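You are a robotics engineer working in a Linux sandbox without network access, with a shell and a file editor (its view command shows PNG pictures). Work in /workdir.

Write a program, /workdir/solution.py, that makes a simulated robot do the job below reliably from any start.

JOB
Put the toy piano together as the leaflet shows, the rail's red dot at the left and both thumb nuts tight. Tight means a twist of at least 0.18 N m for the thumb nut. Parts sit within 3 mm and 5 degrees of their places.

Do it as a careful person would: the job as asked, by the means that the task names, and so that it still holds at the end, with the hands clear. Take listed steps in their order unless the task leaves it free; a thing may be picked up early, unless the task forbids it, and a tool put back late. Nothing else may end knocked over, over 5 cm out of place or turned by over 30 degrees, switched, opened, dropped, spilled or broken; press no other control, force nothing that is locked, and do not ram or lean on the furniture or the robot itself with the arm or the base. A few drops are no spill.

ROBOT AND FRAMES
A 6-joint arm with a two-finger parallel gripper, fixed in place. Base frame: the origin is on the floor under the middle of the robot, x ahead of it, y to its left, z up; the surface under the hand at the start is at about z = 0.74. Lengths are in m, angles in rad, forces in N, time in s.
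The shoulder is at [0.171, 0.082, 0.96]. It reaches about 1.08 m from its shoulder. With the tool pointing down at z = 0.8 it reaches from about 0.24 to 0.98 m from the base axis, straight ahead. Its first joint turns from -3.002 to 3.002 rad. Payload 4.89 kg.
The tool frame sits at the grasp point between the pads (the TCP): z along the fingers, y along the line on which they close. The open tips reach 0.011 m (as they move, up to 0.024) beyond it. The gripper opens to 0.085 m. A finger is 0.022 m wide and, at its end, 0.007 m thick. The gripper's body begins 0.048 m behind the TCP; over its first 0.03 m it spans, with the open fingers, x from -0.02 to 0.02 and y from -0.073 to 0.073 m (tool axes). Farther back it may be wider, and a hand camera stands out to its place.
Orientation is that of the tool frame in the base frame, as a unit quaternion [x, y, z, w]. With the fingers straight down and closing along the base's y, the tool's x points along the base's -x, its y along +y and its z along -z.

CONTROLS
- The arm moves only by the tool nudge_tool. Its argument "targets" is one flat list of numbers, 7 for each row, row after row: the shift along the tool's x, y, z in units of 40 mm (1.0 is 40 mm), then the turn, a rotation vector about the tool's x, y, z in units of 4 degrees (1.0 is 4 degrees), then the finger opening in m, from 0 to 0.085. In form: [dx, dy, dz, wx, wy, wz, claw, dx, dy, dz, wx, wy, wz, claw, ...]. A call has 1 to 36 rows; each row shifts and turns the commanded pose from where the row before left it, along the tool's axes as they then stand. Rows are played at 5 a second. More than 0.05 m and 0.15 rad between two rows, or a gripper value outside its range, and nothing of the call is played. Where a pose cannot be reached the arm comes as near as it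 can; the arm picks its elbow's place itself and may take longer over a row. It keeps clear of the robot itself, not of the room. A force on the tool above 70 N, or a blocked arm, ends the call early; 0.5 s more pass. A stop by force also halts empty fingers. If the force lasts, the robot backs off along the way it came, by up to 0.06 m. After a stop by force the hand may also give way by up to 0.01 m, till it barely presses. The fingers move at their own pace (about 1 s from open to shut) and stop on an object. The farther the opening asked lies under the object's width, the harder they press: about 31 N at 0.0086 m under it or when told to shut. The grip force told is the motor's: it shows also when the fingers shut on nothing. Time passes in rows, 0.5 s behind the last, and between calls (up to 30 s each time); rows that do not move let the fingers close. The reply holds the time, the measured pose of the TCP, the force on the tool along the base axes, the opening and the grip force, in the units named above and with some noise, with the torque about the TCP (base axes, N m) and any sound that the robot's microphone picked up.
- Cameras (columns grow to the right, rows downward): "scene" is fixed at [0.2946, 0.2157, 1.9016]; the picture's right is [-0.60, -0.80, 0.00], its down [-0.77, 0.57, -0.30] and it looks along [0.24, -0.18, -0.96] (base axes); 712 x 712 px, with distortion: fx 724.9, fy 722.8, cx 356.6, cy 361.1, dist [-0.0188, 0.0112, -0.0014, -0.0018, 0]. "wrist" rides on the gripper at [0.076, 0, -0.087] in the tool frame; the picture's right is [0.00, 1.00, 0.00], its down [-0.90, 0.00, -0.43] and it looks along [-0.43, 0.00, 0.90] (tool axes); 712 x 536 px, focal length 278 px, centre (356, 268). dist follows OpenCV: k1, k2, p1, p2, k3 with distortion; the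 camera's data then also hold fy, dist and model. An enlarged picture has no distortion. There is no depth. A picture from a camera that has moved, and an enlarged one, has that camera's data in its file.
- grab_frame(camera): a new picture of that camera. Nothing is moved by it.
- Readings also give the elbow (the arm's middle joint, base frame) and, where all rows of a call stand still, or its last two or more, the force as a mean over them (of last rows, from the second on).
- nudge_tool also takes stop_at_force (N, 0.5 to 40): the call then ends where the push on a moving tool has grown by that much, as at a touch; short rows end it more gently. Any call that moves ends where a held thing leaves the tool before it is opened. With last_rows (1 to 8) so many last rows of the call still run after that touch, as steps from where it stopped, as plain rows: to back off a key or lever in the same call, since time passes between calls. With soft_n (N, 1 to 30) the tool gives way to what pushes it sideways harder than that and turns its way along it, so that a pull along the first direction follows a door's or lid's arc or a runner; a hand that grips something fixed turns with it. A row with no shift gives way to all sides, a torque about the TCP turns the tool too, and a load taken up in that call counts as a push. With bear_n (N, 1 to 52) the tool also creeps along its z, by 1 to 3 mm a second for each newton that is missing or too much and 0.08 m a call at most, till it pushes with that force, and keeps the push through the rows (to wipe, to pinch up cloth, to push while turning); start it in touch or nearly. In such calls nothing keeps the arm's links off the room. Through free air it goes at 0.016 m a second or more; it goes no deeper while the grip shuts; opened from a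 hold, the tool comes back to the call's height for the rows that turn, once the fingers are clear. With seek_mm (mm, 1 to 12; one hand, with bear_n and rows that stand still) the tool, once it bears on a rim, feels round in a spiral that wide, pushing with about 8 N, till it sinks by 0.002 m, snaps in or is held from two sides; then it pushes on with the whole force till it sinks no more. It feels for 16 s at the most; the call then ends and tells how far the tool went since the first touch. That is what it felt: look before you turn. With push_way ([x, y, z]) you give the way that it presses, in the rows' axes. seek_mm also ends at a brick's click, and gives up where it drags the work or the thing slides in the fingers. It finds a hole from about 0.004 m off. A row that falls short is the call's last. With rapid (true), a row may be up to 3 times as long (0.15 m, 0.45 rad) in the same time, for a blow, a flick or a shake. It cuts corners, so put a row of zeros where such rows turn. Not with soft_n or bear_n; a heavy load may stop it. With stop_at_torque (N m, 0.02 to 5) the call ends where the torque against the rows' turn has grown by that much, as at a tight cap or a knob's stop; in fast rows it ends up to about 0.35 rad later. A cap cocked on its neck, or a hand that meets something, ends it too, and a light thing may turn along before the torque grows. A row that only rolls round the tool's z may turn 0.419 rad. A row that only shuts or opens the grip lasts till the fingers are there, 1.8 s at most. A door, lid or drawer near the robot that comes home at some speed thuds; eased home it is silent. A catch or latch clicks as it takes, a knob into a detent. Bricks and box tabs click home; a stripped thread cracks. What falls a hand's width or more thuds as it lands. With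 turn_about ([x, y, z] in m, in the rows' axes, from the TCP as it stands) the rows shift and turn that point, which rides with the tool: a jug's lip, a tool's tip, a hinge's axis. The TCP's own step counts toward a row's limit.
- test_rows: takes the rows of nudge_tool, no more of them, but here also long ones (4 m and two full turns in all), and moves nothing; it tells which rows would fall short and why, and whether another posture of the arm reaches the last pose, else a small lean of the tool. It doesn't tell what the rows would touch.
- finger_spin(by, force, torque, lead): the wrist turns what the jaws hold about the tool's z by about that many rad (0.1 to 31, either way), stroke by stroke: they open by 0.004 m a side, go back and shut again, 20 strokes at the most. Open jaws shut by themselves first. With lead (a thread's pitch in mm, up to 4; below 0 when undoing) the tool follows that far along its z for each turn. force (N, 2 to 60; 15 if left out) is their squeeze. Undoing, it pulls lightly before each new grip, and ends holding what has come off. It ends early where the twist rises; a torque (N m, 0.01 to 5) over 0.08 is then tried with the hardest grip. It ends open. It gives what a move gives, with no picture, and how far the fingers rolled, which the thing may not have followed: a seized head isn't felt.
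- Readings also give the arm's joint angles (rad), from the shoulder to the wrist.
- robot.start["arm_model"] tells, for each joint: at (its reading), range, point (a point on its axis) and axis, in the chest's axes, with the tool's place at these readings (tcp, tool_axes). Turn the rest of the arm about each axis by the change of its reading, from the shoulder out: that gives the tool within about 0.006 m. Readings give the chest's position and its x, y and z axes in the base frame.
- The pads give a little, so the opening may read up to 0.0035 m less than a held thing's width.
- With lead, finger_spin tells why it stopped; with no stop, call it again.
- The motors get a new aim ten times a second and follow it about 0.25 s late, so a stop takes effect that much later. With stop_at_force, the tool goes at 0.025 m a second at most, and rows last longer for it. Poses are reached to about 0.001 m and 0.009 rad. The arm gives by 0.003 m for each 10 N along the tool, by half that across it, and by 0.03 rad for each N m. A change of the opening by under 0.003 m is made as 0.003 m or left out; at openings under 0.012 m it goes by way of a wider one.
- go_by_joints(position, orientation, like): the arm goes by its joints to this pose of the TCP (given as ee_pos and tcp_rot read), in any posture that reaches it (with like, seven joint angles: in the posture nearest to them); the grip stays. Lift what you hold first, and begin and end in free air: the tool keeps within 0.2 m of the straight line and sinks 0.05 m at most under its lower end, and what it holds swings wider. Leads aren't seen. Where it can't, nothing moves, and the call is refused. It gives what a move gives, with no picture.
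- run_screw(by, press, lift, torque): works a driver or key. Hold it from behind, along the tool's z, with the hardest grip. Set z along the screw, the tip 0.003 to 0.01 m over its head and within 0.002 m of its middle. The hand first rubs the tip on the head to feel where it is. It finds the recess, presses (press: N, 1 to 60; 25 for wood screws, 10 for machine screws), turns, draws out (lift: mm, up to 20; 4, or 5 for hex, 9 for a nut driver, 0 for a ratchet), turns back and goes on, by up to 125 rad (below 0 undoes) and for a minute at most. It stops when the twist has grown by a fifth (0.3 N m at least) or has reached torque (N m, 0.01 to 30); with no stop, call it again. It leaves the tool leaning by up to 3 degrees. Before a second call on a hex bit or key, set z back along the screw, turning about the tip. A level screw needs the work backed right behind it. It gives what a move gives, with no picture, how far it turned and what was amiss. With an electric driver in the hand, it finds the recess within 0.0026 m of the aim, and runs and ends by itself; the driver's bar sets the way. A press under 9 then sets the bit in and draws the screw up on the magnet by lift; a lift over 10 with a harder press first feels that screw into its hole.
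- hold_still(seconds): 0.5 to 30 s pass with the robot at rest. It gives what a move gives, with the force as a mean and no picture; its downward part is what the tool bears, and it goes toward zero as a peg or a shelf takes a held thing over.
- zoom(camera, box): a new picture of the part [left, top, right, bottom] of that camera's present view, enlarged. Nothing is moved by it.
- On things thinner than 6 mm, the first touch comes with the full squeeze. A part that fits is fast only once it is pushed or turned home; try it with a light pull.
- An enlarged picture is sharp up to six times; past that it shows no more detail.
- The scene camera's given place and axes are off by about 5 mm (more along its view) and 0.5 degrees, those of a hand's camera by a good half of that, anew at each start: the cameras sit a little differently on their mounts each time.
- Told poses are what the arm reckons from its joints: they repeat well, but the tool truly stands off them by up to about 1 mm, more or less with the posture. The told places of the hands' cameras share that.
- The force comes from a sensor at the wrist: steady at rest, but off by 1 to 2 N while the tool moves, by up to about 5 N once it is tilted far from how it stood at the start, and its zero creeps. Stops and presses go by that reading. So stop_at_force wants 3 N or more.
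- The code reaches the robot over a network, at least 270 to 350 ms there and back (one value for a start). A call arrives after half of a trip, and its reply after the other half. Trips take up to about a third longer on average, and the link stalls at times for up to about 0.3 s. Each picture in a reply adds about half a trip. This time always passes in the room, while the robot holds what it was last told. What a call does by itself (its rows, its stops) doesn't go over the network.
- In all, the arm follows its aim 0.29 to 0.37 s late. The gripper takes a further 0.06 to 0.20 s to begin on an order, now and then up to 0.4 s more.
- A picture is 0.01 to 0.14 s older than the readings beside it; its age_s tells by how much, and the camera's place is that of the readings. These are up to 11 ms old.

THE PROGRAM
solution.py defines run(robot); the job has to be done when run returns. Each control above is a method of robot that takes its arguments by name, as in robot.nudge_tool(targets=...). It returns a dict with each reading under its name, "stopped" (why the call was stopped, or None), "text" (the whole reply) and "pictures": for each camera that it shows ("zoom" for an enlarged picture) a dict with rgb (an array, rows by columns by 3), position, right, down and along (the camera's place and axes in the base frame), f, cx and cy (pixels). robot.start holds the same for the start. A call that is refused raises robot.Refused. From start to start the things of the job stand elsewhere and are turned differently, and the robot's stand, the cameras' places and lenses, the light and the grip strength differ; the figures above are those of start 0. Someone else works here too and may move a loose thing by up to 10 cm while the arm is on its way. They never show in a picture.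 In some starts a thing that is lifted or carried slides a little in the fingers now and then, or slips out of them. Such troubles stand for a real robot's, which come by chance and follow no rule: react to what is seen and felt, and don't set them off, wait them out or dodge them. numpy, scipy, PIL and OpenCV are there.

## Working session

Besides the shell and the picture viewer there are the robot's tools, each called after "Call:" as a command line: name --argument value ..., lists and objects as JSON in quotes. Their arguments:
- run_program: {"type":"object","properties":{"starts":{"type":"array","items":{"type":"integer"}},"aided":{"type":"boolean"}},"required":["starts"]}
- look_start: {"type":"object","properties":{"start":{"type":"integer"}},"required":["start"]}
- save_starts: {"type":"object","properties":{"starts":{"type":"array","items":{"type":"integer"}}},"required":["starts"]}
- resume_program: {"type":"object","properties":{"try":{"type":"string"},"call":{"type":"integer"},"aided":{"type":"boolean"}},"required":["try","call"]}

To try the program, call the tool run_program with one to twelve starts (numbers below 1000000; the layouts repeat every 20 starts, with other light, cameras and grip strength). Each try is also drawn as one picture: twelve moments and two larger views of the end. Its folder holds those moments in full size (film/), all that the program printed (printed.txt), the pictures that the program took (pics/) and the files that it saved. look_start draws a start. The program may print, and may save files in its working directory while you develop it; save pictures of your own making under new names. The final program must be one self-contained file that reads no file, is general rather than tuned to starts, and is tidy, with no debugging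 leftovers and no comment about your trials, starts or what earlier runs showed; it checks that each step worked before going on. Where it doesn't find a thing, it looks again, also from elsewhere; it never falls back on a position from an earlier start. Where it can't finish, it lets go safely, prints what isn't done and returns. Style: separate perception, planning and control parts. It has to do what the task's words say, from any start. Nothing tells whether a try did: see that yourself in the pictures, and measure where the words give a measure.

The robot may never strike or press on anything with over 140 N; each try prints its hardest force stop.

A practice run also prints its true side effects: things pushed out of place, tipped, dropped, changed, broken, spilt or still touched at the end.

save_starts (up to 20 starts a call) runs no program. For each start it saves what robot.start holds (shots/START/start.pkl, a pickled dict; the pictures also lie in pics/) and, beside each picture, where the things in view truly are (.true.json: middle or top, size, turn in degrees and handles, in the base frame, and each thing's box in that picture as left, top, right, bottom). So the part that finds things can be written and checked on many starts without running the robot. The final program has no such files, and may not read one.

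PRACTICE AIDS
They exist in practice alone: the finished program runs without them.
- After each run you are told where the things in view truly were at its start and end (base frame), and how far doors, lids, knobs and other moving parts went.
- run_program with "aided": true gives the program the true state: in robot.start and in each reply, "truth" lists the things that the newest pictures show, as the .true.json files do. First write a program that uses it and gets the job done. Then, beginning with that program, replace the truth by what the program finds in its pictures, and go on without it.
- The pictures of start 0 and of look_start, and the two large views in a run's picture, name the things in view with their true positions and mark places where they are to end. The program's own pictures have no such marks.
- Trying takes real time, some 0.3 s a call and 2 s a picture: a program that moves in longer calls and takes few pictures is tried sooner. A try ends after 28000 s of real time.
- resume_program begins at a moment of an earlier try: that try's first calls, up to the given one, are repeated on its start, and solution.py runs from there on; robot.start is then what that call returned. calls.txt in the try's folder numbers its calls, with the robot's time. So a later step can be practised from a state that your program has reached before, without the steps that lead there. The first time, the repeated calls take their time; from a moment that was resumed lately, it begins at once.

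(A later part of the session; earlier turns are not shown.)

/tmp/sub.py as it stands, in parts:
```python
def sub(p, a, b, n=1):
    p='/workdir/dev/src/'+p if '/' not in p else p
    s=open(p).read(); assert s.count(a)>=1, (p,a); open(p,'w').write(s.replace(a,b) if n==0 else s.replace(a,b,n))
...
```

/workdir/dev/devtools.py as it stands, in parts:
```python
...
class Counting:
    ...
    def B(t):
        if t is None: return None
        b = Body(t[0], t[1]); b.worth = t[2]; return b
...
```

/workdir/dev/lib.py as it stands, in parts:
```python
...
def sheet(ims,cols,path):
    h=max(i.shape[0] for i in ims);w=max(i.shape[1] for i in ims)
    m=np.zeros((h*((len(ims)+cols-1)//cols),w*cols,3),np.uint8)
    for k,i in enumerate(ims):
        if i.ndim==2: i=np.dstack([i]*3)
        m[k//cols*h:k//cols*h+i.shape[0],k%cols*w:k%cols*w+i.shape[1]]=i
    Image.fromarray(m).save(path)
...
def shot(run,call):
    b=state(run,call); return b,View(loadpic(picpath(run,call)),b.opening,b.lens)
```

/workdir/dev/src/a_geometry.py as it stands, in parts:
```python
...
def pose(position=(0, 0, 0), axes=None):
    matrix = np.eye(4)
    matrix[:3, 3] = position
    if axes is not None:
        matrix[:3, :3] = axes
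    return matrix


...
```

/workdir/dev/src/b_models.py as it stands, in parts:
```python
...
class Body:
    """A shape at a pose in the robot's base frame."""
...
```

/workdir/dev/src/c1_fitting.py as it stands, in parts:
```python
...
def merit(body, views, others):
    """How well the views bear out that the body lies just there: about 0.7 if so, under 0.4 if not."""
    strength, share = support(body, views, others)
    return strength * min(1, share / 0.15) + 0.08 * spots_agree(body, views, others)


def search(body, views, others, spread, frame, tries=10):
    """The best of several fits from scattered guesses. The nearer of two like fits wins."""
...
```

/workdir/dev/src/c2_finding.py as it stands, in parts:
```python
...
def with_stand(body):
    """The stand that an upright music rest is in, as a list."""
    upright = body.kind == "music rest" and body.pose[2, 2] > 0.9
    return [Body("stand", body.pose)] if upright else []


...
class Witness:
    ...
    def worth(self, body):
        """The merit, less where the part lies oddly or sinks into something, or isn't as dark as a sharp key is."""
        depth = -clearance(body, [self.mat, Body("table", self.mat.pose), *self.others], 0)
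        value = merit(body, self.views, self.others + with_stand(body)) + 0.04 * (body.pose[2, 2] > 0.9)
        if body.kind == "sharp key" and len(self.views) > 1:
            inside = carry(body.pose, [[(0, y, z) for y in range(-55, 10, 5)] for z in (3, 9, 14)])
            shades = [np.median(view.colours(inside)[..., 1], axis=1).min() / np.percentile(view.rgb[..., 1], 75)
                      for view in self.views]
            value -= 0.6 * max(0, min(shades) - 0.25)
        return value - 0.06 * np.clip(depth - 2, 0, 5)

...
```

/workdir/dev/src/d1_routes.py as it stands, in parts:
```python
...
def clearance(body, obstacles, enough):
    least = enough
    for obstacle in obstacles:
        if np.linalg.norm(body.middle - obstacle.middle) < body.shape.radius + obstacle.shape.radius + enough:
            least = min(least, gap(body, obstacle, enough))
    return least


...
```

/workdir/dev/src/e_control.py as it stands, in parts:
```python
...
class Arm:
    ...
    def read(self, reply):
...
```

View /tmp/s.png

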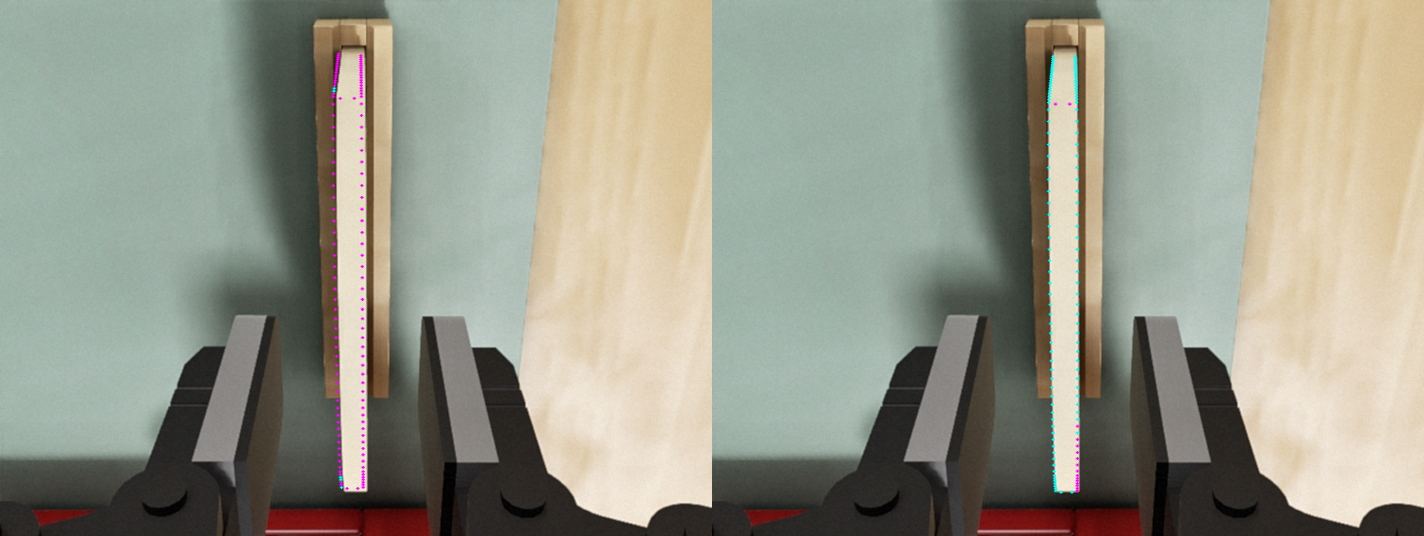

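```bash
cd /workdir/dev; cat /tmp/sub.py; python3 - <<'E'
exec(open('/tmp/sub.py').read())
sub('/workdir/dev/src/c2_finding.py','''        depth = -clearance(body, [self.mat, Body("table", self.mat.pose), *self.others], 0)
        value = merit(body, self.views, self.others + with_stand(body)) + 0.04 * (body.pose[2, 2] > 0.9)
''','''        solid = [other for other in self.others if (body.kind, other.kind) != ("music rest", "stand")]
        depth = -clearance(body, [self.mat, Body("table", self.mat.pose), *solid], 0)
        value = merit(body, self.views, self.others + with_stand(body)) + 0.04 * (body.pose[2, 2] > 0.9)
        value -= 0.12 * (body.kind == "music rest" and body.pose[:3, 1] @ self.mat.pose[:3, 1] < -0.5)
''')
sub('/workdir/dev/src/c2_finding.py','''        """The merit, less where the part lies oddly or sinks into something, or isn't as dark as a sharp key is."""
''','''        """The merit, less where the part lies oddly or sinks into something, or isn't as dark as a sharp key is.

        Of the music rest's two like faces, the one toward the player counts as its front.
        """
''')
E
awk '$1>=415' ../runs/032_start428/notes.txt | cut -c1-210
```

```text
def sub(p, a, b, n=1):
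    p='/workdir/dev/src/'+p if '/' not in p else p
    s=open(p).read(); assert s.count(a)>=1, (p,a); open(p,'w').write(s.replace(a,b) if n==0 else s.replace(a,b,n))
def between_(p, a, b, new):
    p='/workdir/dev/src/'+p if '/' not in p else p
    s=open(p).read(); i=s.index(a); j=s.index(b,i) if b else len(s); open(p,'w').write(s[:i]+new+s[j:])
418   low [0.1 -0.5 11.4 0.0 -0.5 11.2] [1.5 -1.7 0.5] [-0.10 0.00 0.00]
419   held 0.56 [0.35 0.16 -0.01 -0.37 0.28 0.17] [1.5 -1.7 0.5]
419   verify [11.4 11.5]
422   check 0.56 [-0.02 -0.02 -0.19 -0.09 0.11 0.01]
422 == rail
424 seen rail 0.88 [0.17 -0.45 0.37 -0.01 -0.04 -0.01] [-0.0 -0.0 1.0] 18.00
426   still 0.86 [-0.00 0.18 0.12 -0.01 0.01 0.00]
428 take False [0.2 0.0 0.5 0.0 -0.2 -0.0] 0.10 [0.5 0.2 0.7]
431   held 0.84 [0.16 0.01 0.06 0.01 0.01 0.05] [0.4 0.0 -0.7]
433    STOP stopped in row 7: the force on the tool changed by as much as was asked; the commanded pose now lies on the row's line, as far along as the tool got
433   down True [0.2 0.8 1.9 0.2 -0.1 0.0] [0.6 -0.6 -0.4]
436   lies rail 0.84 [0.7 0.8 0.7 -0.0 -0.2 -0.0]
438 seen rail 0.91 [0.1 0.8 0.3 -0.0 0.1 0.1] None 18.00
440   still 0.90 [0.2 -0.2 0.6 -0.0 -0.0 0.1]
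442 take False [-0.1 0.0 -0.5 0.0 0.4 -0.0] 0.10 [0.5 1.7 1.0]
444    STOP stopped in row 13: the held thing left the tool; the commanded pose is now the measured one
444 SETBACK the part slipped out of the fingers
451 piano 0.63 [-0.39 -0.08 -0.14 -0.00 -0.00 0.06]
461 found 1 of 1 rail 0.82 [42.0 -152.0 25.0] [0.2 0.1 1.0]
463 seen rail 0.91 [1.6 -0.1 -0.3 0.0 -0.3 0.2] None 18.00
465   still 0.89 [-0.1 -0.1 0.5 0.0 -0.2 0.0]
467 take False [0.29 -0.00 0.22 -0.00 0.05 -0.00] 0.10 [1.5 1.6 0.7]
469    STOP stopped in row 15: the held thing left the tool; the commanded pose is now the measured one
469 SETBACK the part slipped out of the fingers
476 piano 0.63 [0.03 0.25 -0.08 -0.00 -0.00 -0.00]
486 found 0 of 1
510 found 0 of 1
510 found 1 of 1 music 0.81 [-240.0 48.0 37.0] [-0.0 -0.0 1.0]
510 SETBACK there is no rail that can be taken
517 piano 0.62 [0.04 0.04 -0.07 -0.00 -0.00 -0.01]
541 found 0 of 1
541 found 1 of 1 thumb 0.70 [-360.0 70.0 7.0] [0.0 -0.0 1.0]
541 found 1 of 1 music 0.82 [-239.0 48.0 38.0] [0.0 -0.0 1.0]
551 found 1 of 1 rail 0.59 [42.0 -77.0 46.0] [0.3 0.1 1.0]
553 seen rail 0.55 [0.27 0.05 0.07 0.01 0.05 0.04] [-0.0 0.0 1.0] 18.00
555   still 0.60 [0.26 -0.19 0.25 -0.00 0.19 -0.05]
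557 take False [0.50 0.00 0.15 -0.00 0.07 0.00] 0.10 [0.0 -0.5 0.7]
558   ease [0.5 0.2 -1.4]
561   held 0.67 [0.29 0.00 -0.05 0.00 0.12 -0.00] [0.50 0.50 -0.20]
563    STOP stopped in row 8: the force on the tool changed by as much as was asked; the commanded pose now lies on the row's line, as far along as the tool got
563   down True [0.6 0.3 0.8 -0.0 -0.2 -0.2] [0.6 -0.1 0.8]
566   lies rail 0.63 [0.5 0.4 0.2 -0.0 0.1 -0.3]
568 seen rail 0.62 [-0.48 0.39 0.08 -0.01 0.05 0.07] None 18.00
570   still 0.59 [-0.18 -0.09 0.12 -0.01 0.09 0.01]
572 take [0.02 0.00 0.46 -0.00 0.24 -0.00] -8.50 [1.4 1.9 0.8]
574 SETBACK the grip failed
581 piano 0.65 [0.08 -0.07 -0.08 -0.00 -0.00 0.01]
591 found 1 of 1 rail 0.84 [-42.0 -269.0 -2.0] [0.0 -0.0 1.0]
593 seen rail 0.93 [0.7 0.5 0.2 -0.0 -0.0 0.0] None 18.00
595   still 0.91 [0.19 0.12 0.35 -0.00 -0.15 -0.02]
597 take False [0.1 0.0 -0.7 -0.0 0.0 0.0] 0.10 [1.4 1.5 0.9]
599    STOP stopped in row 16: the held thing left the tool; the commanded pose is now the measured one
599 SETBACK the part slipped out of the fingers
606 piano 0.63 [-0.23 0.10 -0.07 -0.00 -0.00 -0.02]
616 found 0 of 1
640 found 0 of 1
640 found 1 of 1 thumb 0.72 [-360.0 70.0 7.0] [0.0 -0.0 1.0]
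640 found 1 of 1 music 0.70 [-239.0 48.0 38.0] [0.0 -0.0 1.0]
640 SETBACK there is no rail that can be taken
647 piano 0.65 [0.13 0.06 -0.06 -0.00 -0.00 0.00]
671 found 0 of 1
671 found 1 of 1 music 0.81 [-239.0 48.0 38.0] [0.0 -0.0 1.0]
681 found 1 of 1 rail 0.85 [14.0 -126.0 30.0] [0.2 0.2 1.0]
683 seen rail 0.92 [1.1 -0.1 -0.1 0.0 -0.1 0.1] None 18.00
685   still 0.88 [-0.25 0.37 0.37 -0.00 -0.12 0.01]
687 take False [-0.02 -0.00 -0.04 -0.00 -0.07 -0.00] 0.10 [0.7 0.6 0.5]
689    STOP stopped in row 16: the held thing left the tool; the commanded pose is now the measured one
689 SETBACK the part slipped out of the fingers
696 piano 0.58 [-0.08 0.08 -0.06 -0.00 -0.00 0.00]
706 found 1 of 1 rail 0.71 [25.0 -36.0 51.0] [0.0 -0.0 1.0]
708 seen None None 18.00
708 SETBACK the rail isn't where it was
```

View /workdir/runs/032_start428/film.png

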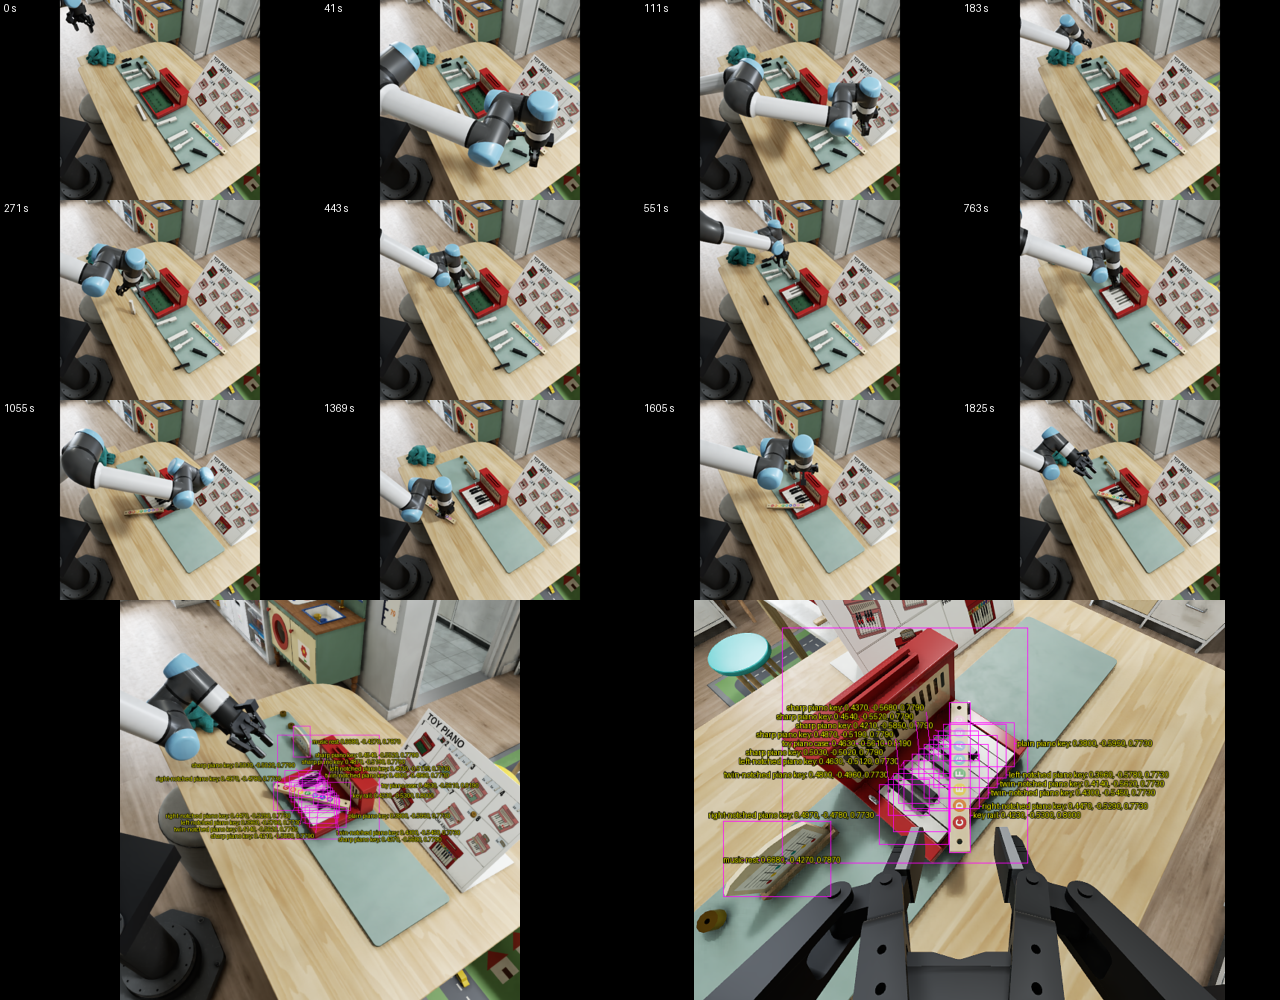

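```bash
cd /workdir/runs; cat ../dev/devtools.py; awk '$1>=440 && $1<=445' 032_start428/trace.txt | cut -c1-330; grep -n "" 032_start428/texts.txt | sed -n 1,3p | cut -c1-600
```

```text
import pickle, os, faulthandler
faulthandler.dump_traceback_later(9000, exit=True)
np.set_printoptions(suppress=True, precision=1, linewidth=200)
def _fmt(a):
    if isinstance(a, np.ndarray): return '[' + ' '.join(f'{v:.1f}' if abs(a).max() > .5 else f'{v:.2f}' for v in a.ravel()) + ']'
    if isinstance(a, (float, np.floating)): return f'{a:.2f}'
    if isinstance(a, (tuple, list)): return ' '.join(map(_fmt, a))
    return str(a)
CALLS = [0]
def note(*a):
    with open('notes.txt', 'a') as f: f.write(f'{CALLS[0]} ' + _fmt(a) + '\n')
class Counting:
    def __init__(s, robot): s._r = robot; s.start = robot.start; s.Refused = robot.Refused
    def __getattr__(s, n):
        f = getattr(s._r, n)
        def g(**k):
            CALLS[0] += 1
            r = f(**k)
            if r.get('stopped'): note('   STOP', r['stopped'])
            s.last = r
            if 'sound' in r.get('text', ''): note('   SOUND', [l for l in r['text'].split('\n') if 'sound' in l])
            if 'ee_pos' in r:
                t = np.array(k.get('targets', [0] * 7)).reshape(-1, 7)
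                with open('trace.txt', 'a') as o: o.write(f'{CALLS[0]} {n} ' + _fmt((len(t), t[:, :3].sum(0) * 40, t[:, 3:6].sum(0) * 4, t[-1, 6] * 1000, '->', np.array(r['ee_pos']) * 1000, r['grip_width'] * 1000, np.array(r['force']), np.array(r['torque']), r['stopped'])) + str({a: b for a, b in k.items() if a != 'targets'}) + '\n')
                with open('texts.txt', 'a') as o: o.write(f'{CALLS[0]} ' + r['text'] + '\n')
            return r
        return g
def dump(c, name, prefix='state'):
    b = c.bench; P = lambda x: x and (x.kind, x.pose, x.worth)
    pickle.dump(dict(calls=CALLS[0], kin=c.router.kinematics.__dict__, lens=c.arm.lens.offset, offset=c.arm.offset, claw=c.arm.claw, hold=c.arm.hold, case=P(b.case), mat=P(b.mat), stand=P(b.stand), loose=[P(x) for x in b.loose], seated=b.seated, load=P(c.load), width=c.width,
       arm={k: getattr(c.arm, k) for k in ('tool', 'reading', 'joints', 'opening', 'force', 'torque', 'stopped')}), open(f'{prefix}_{name}.pkl', 'wb'))
def restore(robot, d):
    def B(t):
        if t is None: return None
        b = Body(t[0], t[1]); b.worth = t[2]; return b
    c = Carrier.__new__(Carrier); k = Kinematics.__new__(Kinematics); k.__dict__.update(d['kin']); c.router = Router(k)
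    a = c.arm = Arm.__new__(Arm); a.robot = robot; a.lens = Lens(); a.lens.offset = d['lens']; a.offset = d['offset']; a.claw = d['claw']; a.__dict__.update(d['arm'])
    b = c.bench = Bench(); b.case = B(d['case']); a.hold = d.get('hold'); b.mat = B(d['mat']); b.stand = B(d['stand']); b.loose = [B(x) for x in d['loose']]; [b.add_seated(*t) for t in d['seated']]; a.lead = np.eye(4); c.load = B(d['load']); c.width = d['width']; CALLS[0] = d['calls']
    return c

def resumed(robot):
    return restore(robot, pickle.load(open(open('/workdir/dev/resume.txt').read().strip(), 'rb')))

def job_of(c):
    j = Job.__new__(Job); j.carrier = c; j.arm, j.bench = c.arm, c.bench; j.scout = Scout(c); j.fitter = Fitter(c, j.scout); return j
_run = run
def run(robot):
    _run(Counting(robot))
_CARRIER = []
_ci = Carrier.__init__
def _carrier_init(self, robot): _ci(self, robot); _CARRIER.append(self)
Carrier.__init__ = _carrier_init
_ph = Arm.photograph
def _photograph(self, *a):
    v = _ph(self, *a)
    if _CARRIER and _CARRIER[0].bench.case: dump(_CARRIER[0], CALLS[0], 'shot')
    return v
Arm.photograph = _photograph
441 nudge_tool 5 [-0.2 0.0 21.9] [0.01 0.01 -0.12] 43.80 -> [168.7 -597.8 767.5] 44.30 [0.8 1.7 0.9] [-0.30 0.13 -0.02] None{'stop_at_force': 8}
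442 nudge_tool 1 [0.00 0.00 0.00] [0.00 0.00 0.00] 16.80 -> [168.8 -597.8 767.6] 25.90 [0.5 1.7 1.0] [-0.30 0.09 -0.01] None{}
443 nudge_tool 4 [17.8 0.1 -17.7] [0.03 0.09 -0.03] 16.80 -> [169.0 -597.9 792.5] 25.90 [1.6 1.6 -0.4] [-0.28 0.20 0.05] None{}
444 nudge_tool 14 [106.3 202.8 23.6] [-6.1 0.2 6.0] 16.80 -> [374.8 -654.9 858.1] 17.30 [1.4 1.1 0.3] [-0.18 0.16 0.03] stopped in row 13: the held thing left the tool; the commanded pose is now the measured one{}
445 nudge_tool 5 [28.4 0.1 -28.2] [0.00 0.00 0.00] 16.80 -> [374.8 -654.5 898.4] 17.30 [1.3 1.2 0.4] [-0.19 0.16 0.01] None{}
1:1 time: 2.7
2:ee_pos: [0.6487, -0.3029, 1.2469]
3:tcp_rot: [0.217, 0.975, 0.01, -0.042]
```

```bash
cd /workdir/runs; for d in 02[3-5]_* 03[0-2]_*; do [ -f $d/notes.txt ] || continue; echo "$d: $(awk '/== rail/{f=1} /== left/{f=0} f' $d/notes.txt | grep -E 'held|SETBACK' | head -5 | sed -E 's/ +/ /g; s/^([0-9]+) held ([0-9.]+) \[([^ ]+) ([^ ]+) ([^ ]+) ([^ ]+) ([^ ]+) ([^ ]+)\].*/\1:\7/; s/SETBACK //' | tr '\n' ' ')"; done
```

```text
023_start220: 
023_start221: 
023_start223: 
023_start224: 
023_start226: 
023_start229: 
023_start231: 
023_start233: 
023_start234: 
023_start237: 
024_start240: 353:0.1 362:-0.12 
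024_start241: 
024_start243: 340 stopped on the way: stopped in row 21: the force on the tool passed its limit at 100 N (the readings are from after the stop); the commanded pose is now the measured one 342 stopped on the way: stopped in row 6: the force on the tool passed its limit at 97 N (the readings are from after the stop); the commanded pose is now the measured one 344 stopped on the way: stopped in row 7: the force on the tool passed its limit at 101 N (the readings are from after the stop); the commanded pose is now the measured one 358 the piano isn't where it was 365 the piano isn't where it was 
024_start244: 
024_start246: 
024_start251: 272:-0.06 286:0.02 289:-0.02 292:-0.02 295:-0.01 
024_start254: 340:-0.17 349:-0.03 
024_start257: 301:-0.15 317:-0.9 326:-0.00 
025_start300: 
025_start302: 
025_start305: 340 SETBACK-INJECT rail [279.3 -43.7 29.5] 340 the part was let go (test) 366:-0.08 380:0.02 388:-0.10 
025_start307: 
025_start308: 
025_start311: 433:-0.1 447:-0.45 456:-0.45 
025_start315: 
025_start316: 461 SETBACK-INJECT rail [279.7 49.2 86.6] 461 the part was let go (test) 487:0.01 501:-0.04 510:-0.11 
031_start403: 
032_start410: 309:-0.6 314:-0.15 
032_start411: 432:-0.07 446:-0.14 449:-0.07 
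032_start412: 423 STOP stopped in row 34: the held thing left the tool; the commanded pose is now the measured one 423 the part slipped out of the fingers 503:0.9 517:-0.1 533:-0.5 
032_start413: 293:-0.27 308:-10.3 318:-1.7 330:2.6 337:-0.42 
032_start414: 361:-0.5 370:-0.18 
032_start415: 349:-0.21 365:-1.6 369:-0.35 
032_start416: 358:-0.22 372:-0.09 381:-0.07 
032_start417: 278:-0.11 293:-0.2 299:-0.05 
032_start418: 349:-0.18 364:-0.12 373:-0.11 
032_start419: 316:-0.15 330:-0.03 339:-0.06 
032_start425: 416:-0.0 430:-3.9 430 the rail isn't seen in the hand 473:-4.3 477:-3.1 
032_start428: 431:0.01 444 STOP stopped in row 13: the held thing left the tool; the commanded pose is now the measured one 444 the part slipped out of the fingers 469 STOP stopped in row 15: the held thing left the tool; the commanded pose is now the measured one 469 the part slipped out of the fingers 
```

```bash
cd /workdir/runs; cat > /tmp/g1.py <<'E'
import glob,re,numpy as np
for d in sorted(glob.glob('/workdir/runs/032_*')):
    notes=open(d+'/notes.txt').read().split('\n')
    i=[k for k,l in enumerate(notes) if '== rail' in l][0]; j=[k for k,l in enumerate(notes) if '== left' in l]; j=j[0] if j else len(notes)
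    takes=[int(l.split()[0]) for l in notes[i:j] if ' take False' in l]
    T=open(d+'/texts.txt').read()
    blocks=re.split(r'(?m)^(\d+) time:',T); B={int(blocks[k]):blocks[k+1] for k in range(1,len(blocks),2)}
    out=[]
    for c in takes:
        g=lambda c,k: np.array(eval(re.search(k+r': (.*)',B[c]).group(1)))
        out.append(f"{c}: F={g(c,'finger_force')} dT={np.linalg.norm(g(c+1,'torque')-g(c,'torque')):.2f} dFz={(g(c+1,'force')-g(c,'force'))[2]:.1f}")
    print(d[-3:],' | '.join(out))
E
python3 /tmp/g1.py; awk '$1>=285 && $1<=345' 032_start413/notes.txt | cut -c1-170
```

```text
410 306: F=31.6 dT=0.10 dFz=-2.2
411 429: F=30.1 dT=0.05 dFz=-0.8 | 443: F=30.2 dT=0.07 dFz=-1.1
412 421: F=24.5 dT=0.05 dFz=-2.9 | 500: F=22.8 dT=0.03 dFz=-1.5 | 514: F=28.5 dT=0.14 dFz=-0.8 | 529: F=24.1 dT=0.05 dFz=-1.7
413 290: F=17.9 dT=0.13 dFz=-0.9 | 304: F=18.3 dT=0.05 dFz=-1.3 | 467: F=19.6 dT=0.02 dFz=-1.2
414 358: F=32.2 dT=0.06 dFz=-1.3
415 346: F=22.7 dT=0.05 dFz=-0.9 | 361: F=22.7 dT=0.11 dFz=-1.5
416 355: F=35.2 dT=0.02 dFz=-0.7 | 369: F=35.7 dT=0.05 dFz=-0.6
417 275: F=31.9 dT=0.06 dFz=-0.6 | 289: F=31.5 dT=0.08 dFz=-1.0
418 346: F=25.9 dT=0.05 dFz=-1.5 | 361: F=26.1 dT=0.10 dFz=-2.1
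419 313: F=25.6 dT=0.17 dFz=-2.4 | 327: F=26.6 dT=0.06 dFz=-1.1
425 413: F=15.7 dT=0.14 dFz=-1.5 | 427: F=18.3 dT=0.09 dFz=-1.4 | 470: F=17.4 dT=0.05 dFz=-1.5
428 428: F=16.2 dT=0.09 dFz=-1.7 | 442: F=16.1 dT=0.13 dFz=-1.4 | 467: F=16.4 dT=0.13 dFz=-0.8 | 557: F=16.6 dT=0.07 dFz=-1.4 | 597: F=16.2 dT=0.07 dFz=-1.2 | 687: F=18.2 dT=0.14 dFz=-0.6
286 seen rail 0.96 [0.09 -0.25 0.18 0.08 -0.16 0.05] [0.0 0.0 1.0] 18.00
288   still 0.93 [-0.10 -0.25 0.16 0.08 -0.09 -0.00]
290 take False [-0.23 0.00 0.03 0.00 0.10 -0.00] 0.20 [0.2 -0.2 1.1]
293   held 0.88 [0.01 -0.05 -0.12 -0.04 -0.27 0.06] [-0.7 0.0 -0.6]
295    STOP stopped in row 8: the force on the tool changed by as much as was asked; the commanded pose now lies on the row's line, as far along as the tool got
295   down True [-0.2 -0.3 1.8 0.2 0.0 0.2] [0.1 -0.2 1.0]
298   lies rail 0.97 [0.1 -0.6 1.1 0.0 -0.3 0.1]
300 seen rail 0.99 [0.26 0.35 0.44 0.01 0.09 0.06] None 18.00
302   still 0.95 [0.27 0.04 0.32 -0.01 -0.11 -0.02]
304 take False [0.40 0.00 -0.16 -0.00 0.06 -0.00] 0.20 [-1.3 -0.4 2.4]
308   held 0.61 [-5.6 -0.1 2.8 1.0 -10.3 1.2] [-4.5 -4.6 2.4]
308   case 0.44 0.27 [0.14 0.29 0.00 -0.00 -0.00 -0.02]
315    STOP stopped in row 6: the force on the tool changed by as much as was asked; the commanded pose now lies on the row's line, as far along as the tool got
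315   low [0.4 0.2 21.0 0.4 0.1 21.4] [-0.1 -1.6 0.5] [0.02 0.28 0.12]
316    STOP stopped in row 2: the force on the tool changed by as much as was asked; the commanded pose now lies on the row's line, as far along as the tool got
316   push [21.6 21.1] [0.0 -1.4 1.5]
318   held 0.68 [0.6 -0.2 -0.5 -0.2 -1.7 -0.2] [0.40 -0.20 -0.20]
318   case 0.42 0.27 [-0.01 0.11 0.00 -0.00 -0.00 0.00]
327    STOP stopped in row 6: the force on the tool changed by as much as was asked; the commanded pose now lies on the row's line, as far along as the tool got
327   low [-0.6 -0.8 23.8 -0.7 -0.2 21.8] [-0.3 -0.9 1.3] [-0.04 0.26 0.04]
328    STOP stopped in row 2: the force on the tool changed by as much as was asked; the commanded pose now lies on the row's line, as far along as the tool got
328   push [21.3 21.1] [0.1 -1.3 -0.5]
330   held 0.94 [2.6 0.2 -7.1 -0.2 2.6 -0.5] [0.3 -1.3 0.1]
330   case 0.42 0.26 [0.03 0.24 -0.00 -0.00 -0.00 0.00]
335    STOP stopped in row 4: the force on the tool changed by as much as was asked; the commanded pose now lies on the row's line, as far along as the tool got
335   low [0.2 -0.2 27.4 0.2 -0.2 27.1] [-0.2 -1.4 1.1] [0.00 0.26 0.09]
337   held 0.93 [0.00 0.01 -0.02 -0.05 -0.42 0.01] [0.2 -1.4 0.5]
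337   case 0.42 0.26 [0.00 -0.08 -0.03 -0.00 -0.00 0.00]
344    STOP stopped in row 4: the force on the tool changed by as much as was asked; the commanded pose now lies on the row's line, as far along as the tool got
344   low [-0.6 0.8 27.7 -0.6 0.1 26.9] [-0.3 -1.4 1.2] [0.00 0.23 0.06]
```

```bash
cd /workdir/dev; cat > /tmp/v1.py <<'E'
exec(open('/workdir/dev/lib.py').read())
def note(*a): pass
ims=[]
for r,c in (('032_start425',430),('032_start425',473),('032_start425',477),('032_start413',308),('032_start413',318),('032_start410',314)):
    b,v=shot(r,c)
    im=v.rgb.copy(); im=cv2.resize(im,None,fx=600/max(im.shape[:2]),fy=600/max(im.shape[:2]),interpolation=cv2.INTER_AREA)
    cv2.putText(im,r[-3:]+' '+str(c),(5,20),0,0.7,(255,255,0),2); ims.append(im)
sheet(ims,3,'/tmp/s.png')
E
python3 /tmp/v1.py; cat src/d1_routes.py
```

```text
# =============================================================================
# Planning: reach, clearance, routes and grips.
# =============================================================================

class Kinematics:
    """The arm's joint model, as the robot tells it."""

    MARGIN = np.array([0.1, 0.1, -0.01, 0.25, 0.1, 0.1, 0.05])
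    # For readings of the second joint, the reading of the first at which the elbow meets the robot's body.
    BODY = ((0.1, 0.25, 0.32, 0.47, 0.6, 0.73, 1.2), (-2.05, -1.93, -1.89, -1.89, -1.97, -2.05, -2.4))

    def __init__(self, start):
        model, chest = start["arm_model"], np.array(start["chest position"])
        self.rest = np.array(model["at"])
        self.points = 1000 * (np.array(model["point"]) + chest)
        self.axes = np.array(model["axis"], float)
        self.tool = pose(1000 * (model["tcp"] + chest), nearest_rotation(np.array(model["tool_axes"]).T))
        self.lowest, self.highest = np.array(model["range"]).T

    def forward(self, joints):
        """The tool's pose and every joint's point and axis."""
        turns = Rotation.from_rotvec(self.axes * (joints - self.rest)[:, None]).as_matrix()
        chain, points, axes = np.eye(4), [], []
        for point, axis, rotation in zip(self.points, self.axes, turns):
            points.append(carry(chain, point))
            axes.append(chain[:3, :3] @ axis)
            chain = chain @ pose(point - rotation @ point, rotation)
        return chain @ self.tool, np.array(points), np.array(axes)

    def bearing(self, position):
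        return heading(position - self.points[0])

    def solve(self, tool, near=None):
        """Joint angles for a tool pose, or None. On the way from near, the joints may come closer to their stops."""
        joints, margin = (self.rest.copy(), self.MARGIN) if near is None else (near.copy(), 0.3 * self.MARGIN - 0.02)
        if near is None:
            swing = wrapped(self.bearing(tool[:3, 3]) - self.bearing(self.tool[:3, 3]))
            roll = heading(tool[:3, 1]) - heading(self.tool[:3, 1])
            joints[[0, 6]] += np.radians([swing, wrapped(swing - roll)])
        for _ in range(25):
            reached, points, axes = self.forward(joints)
            twist = Rotation.from_matrix(tool[:3, :3] @ reached[:3, :3].T).as_rotvec()
            error = np.r_[(tool[:3, 3] - reached[:3, 3]) / 400, twist]
            if np.abs(error).max() < 1e-3:
                if near is None:
                    joints[6] = np.radians(wrapped(np.degrees(joints[6])))
                play = np.minimum(joints - self.lowest, self.highest - joints)
                play[0] = min(play[0], joints[0] - np.interp(joints[1], *self.BODY) + 0.4 * margin[0])
                return joints if (play >= margin).all() else None
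            jacobian = np.hstack([np.cross(axes, reached[:3, 3] - points) / 400, axes]).T
            change = jacobian.T @ np.linalg.solve(jacobian @ jacobian.T + 1e-3 * np.eye(6), error)
            joints += change / max(1, np.abs(change).max() / 0.5)
        return None

    def wrist(self, joints):
        """Points along the wrist's links."""
        points = self.forward(joints)[1]
        over_tool = points[6] + 100 * unit(points[6] - self.forward(joints)[0][:3, 3])
        chain = [points[4] + 150 * unit(points[3] - points[4]), points[4], points[5], over_tool]
        return np.vstack([np.linspace(a, b, 4) for a, b in zip(chain, chain[1:])])


def gap(a, b, enough):
    """The distance between two bodies, negative where they overlap; at most enough."""
    least = enough
    for one, other in ((a, b), (b, a)):
        points = carry(inverse(other.pose) @ one.pose, one.shape.points)
        points = points[((points > other.shape.low - least) & (points < other.shape.high + least)).all(axis=1)]
        if len(points):
            least = min(least, other.shape.distance(points).min())
    return least


def clearance(body, obstacles, enough):
    least = enough
    for obstacle in obstacles:
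        if np.linalg.norm(body.middle - obstacle.middle) < body.shape.radius + obstacle.shape.radius + enough:
            least = min(least, gap(body, obstacle, enough))
    return least


def between(start, end, count):
    """Poses on the straight way from start, which is left out, to end."""
    twist = difference(start, end)[3:]
    return [pose(start[:3, 3] + t * (end[:3, 3] - start[:3, 3]), (start @ step(np.r_[0, 0, 0, t * twist]))[:3, :3])
            for t in np.arange(1, count + 1) / count]


def raised(tool, height):
    return shift(z=height) @ tool


def hanging(position, facing, lean=0.0):
    """The tool pointing down, its camera looking toward the heading facing; lean swings the fingers that way."""
    return pose(position) @ turn(Z, facing) @ turn(Y, 180 - lean)


class Router:
    """Finds the lowest way up, across and down that the joints allow and that keeps clear of things."""

    ROOM, SAG = 10.0, 8.0
    WRIST_RADIUS = 62.0
    WAYS = sorted(itertools.product((0, 15, 30, 45, 65, 90, 120, 160, 210, 270), (0, 60, -60, 130, -130)),
                  key=lambda way: way[0] + 0.8 * abs(way[1]))

    def __init__(self, kinematics):
        self.kinematics = kinematics

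    def room(self, tool, opening, obstacles, load=None, enough=ROOM):
        """Clearance of the hand and of its load, a body posed in the tool's axes that may have slid down a little."""
        least = clearance(hand_at(tool, opening), obstacles, enough)
        if load is not None:
            least = min(least, clearance(Body(load.kind, raised(tool @ load.pose, -self.SAG)), obstacles, enough))
        return least

    def wrist_clear(self, joints, obstacles):
        points = self.kinematics.wrist(joints)
        return all(obstacle.distance(points).min() > self.WRIST_RADIUS for obstacle in obstacles)

    def reaches(self, tool, obstacles):
        joints = self.kinematics.solve(tool)
        return joints is not None and self.wrist_clear(joints, obstacles)

    def across(self, start, end, roll, bulge):
        """Poses from start to end in an arc that bulges to one side, the wrist rolling evenly by about roll."""
        bearing = self.kinematics.bearing
        swing = wrapped(bearing(end[:3, 3]) - bearing(start[:3, 3]))
        unturned = pose(end[:3, 3], (turn(Z, roll - swing) @ end)[:3, :3])
        size, aside = difference(start, unturned), turn(Z, heading(end[:3, 3] - start[:3, 3]))[:3, 1]
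        length = np.hypot(np.linalg.norm(size[:3]), np.pi * bulge)
        count = int(max(length / 15, np.linalg.norm(size[3:]) / 5, abs(swing - roll) / 5)) + 1
        poses = []
        for k, tool in enumerate(between(start, unturned, count), 1):
            position = tool[:3, 3] + bulge * np.sin(np.pi * k / count) * aside
            yaw = wrapped(bearing(position) - bearing(start[:3, 3])) - roll * k / count
            poses.append(pose(position, (turn(Z, yaw) @ tool)[:3, :3]))
        return poses

    def route(self, start, joints, end, rooms, obstacles):
        """Legs (lists of poses) from start to end, or None. rooms tell the clearance as the hand sets out and arrives."""
        goal = self.kinematics.solve(end)
        if goal is None:
            return None
        roll = np.degrees(goal[6] - joints[6])

        @functools.cache
        def lifts(rise):
            level = min(start[2, 3], end[2, 3]) + rise
            return self.lift(start, joints, level, rooms[0]), self.lift(end, goal, level, rooms[-1])

        for rise, bulge in self.WAYS:
            up, down = lifts(rise)
            if up and down:
                legs = [up, self.across(up[-1], down[-1], roll, bulge), between(down[-1], end, 8)]
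                if (all(room(tool) >= self.ROOM for tool in legs[1][:-1] for room in rooms)
                        and self.followable(legs, joints, obstacles)):
                    return legs
        return None

    def lift(self, tool, joints, level, room):
        """A leg up to the level, or None. At the edge of the reach or under an overhang it slants to the shoulder."""
        inward = unit((self.kinematics.points[0] - tool[:3, 3]) * (1, 1, 0))
        least = min(4, room(tool)) - 0.5
        for slope in (0, 0.25, 0.5, 0.9):
            height = max(0, level - tool[2, 3])
            leg = between(tool, pose(height * (Z + slope * inward)) @ tool, int(height / 12) + 1)
            if self.kinematics.solve(leg[-1], joints) is not None and all(room(place) >= least for place in leg):
                return leg
        return None

    def followable(self, legs, joints, obstacles):
        for tool in itertools.chain(legs[0][-1:], legs[1][1::2], legs[2][-1:]):
            joints = self.kinematics.solve(tool, joints)
            if joints is None or not self.wrist_clear(joints, obstacles):
                return False
        return True


AIM_ROW = 165
CLEAR_VIEW = (136, 0, 576, 331)


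def aimed(point, distance, facing, lean):
    """The tool pose from which the point shows in the middle of the picture's part that the fingers leave clear."""
    tool = hanging((0, 0, 0), facing, lean)
    sight = (tool @ CAMERA_MOUNT)[:3, :3] @ unit(np.array([0, AIM_ROW - CAMERA_CENTRE[1], CAMERA_FOCAL]))
    return pose(point - distance * sight - carry(tool, CAMERA_MOUNT[:3, 3])) @ tool


def framing(tool, points):
    """The region to enlarge so that the points fill the picture."""
    local = carry(inverse(tool @ CAMERA_MOUNT), points)
    pixels = local[:, :2] / np.maximum(local[:, 2:], 1) * CAMERA_FOCAL + CAMERA_CENTRE
    whole = 2 * CAMERA_CENTRE
    low, high = np.clip([pixels.min(axis=0) - 18, pixels.max(axis=0) + 18], 0, whole)
    size = whole * max(*((high - low) / whole), 1 / 6)
    corner = np.clip((low + high - size) / 2, 0, whole - size)
    return np.r_[corner, corner + size]
```

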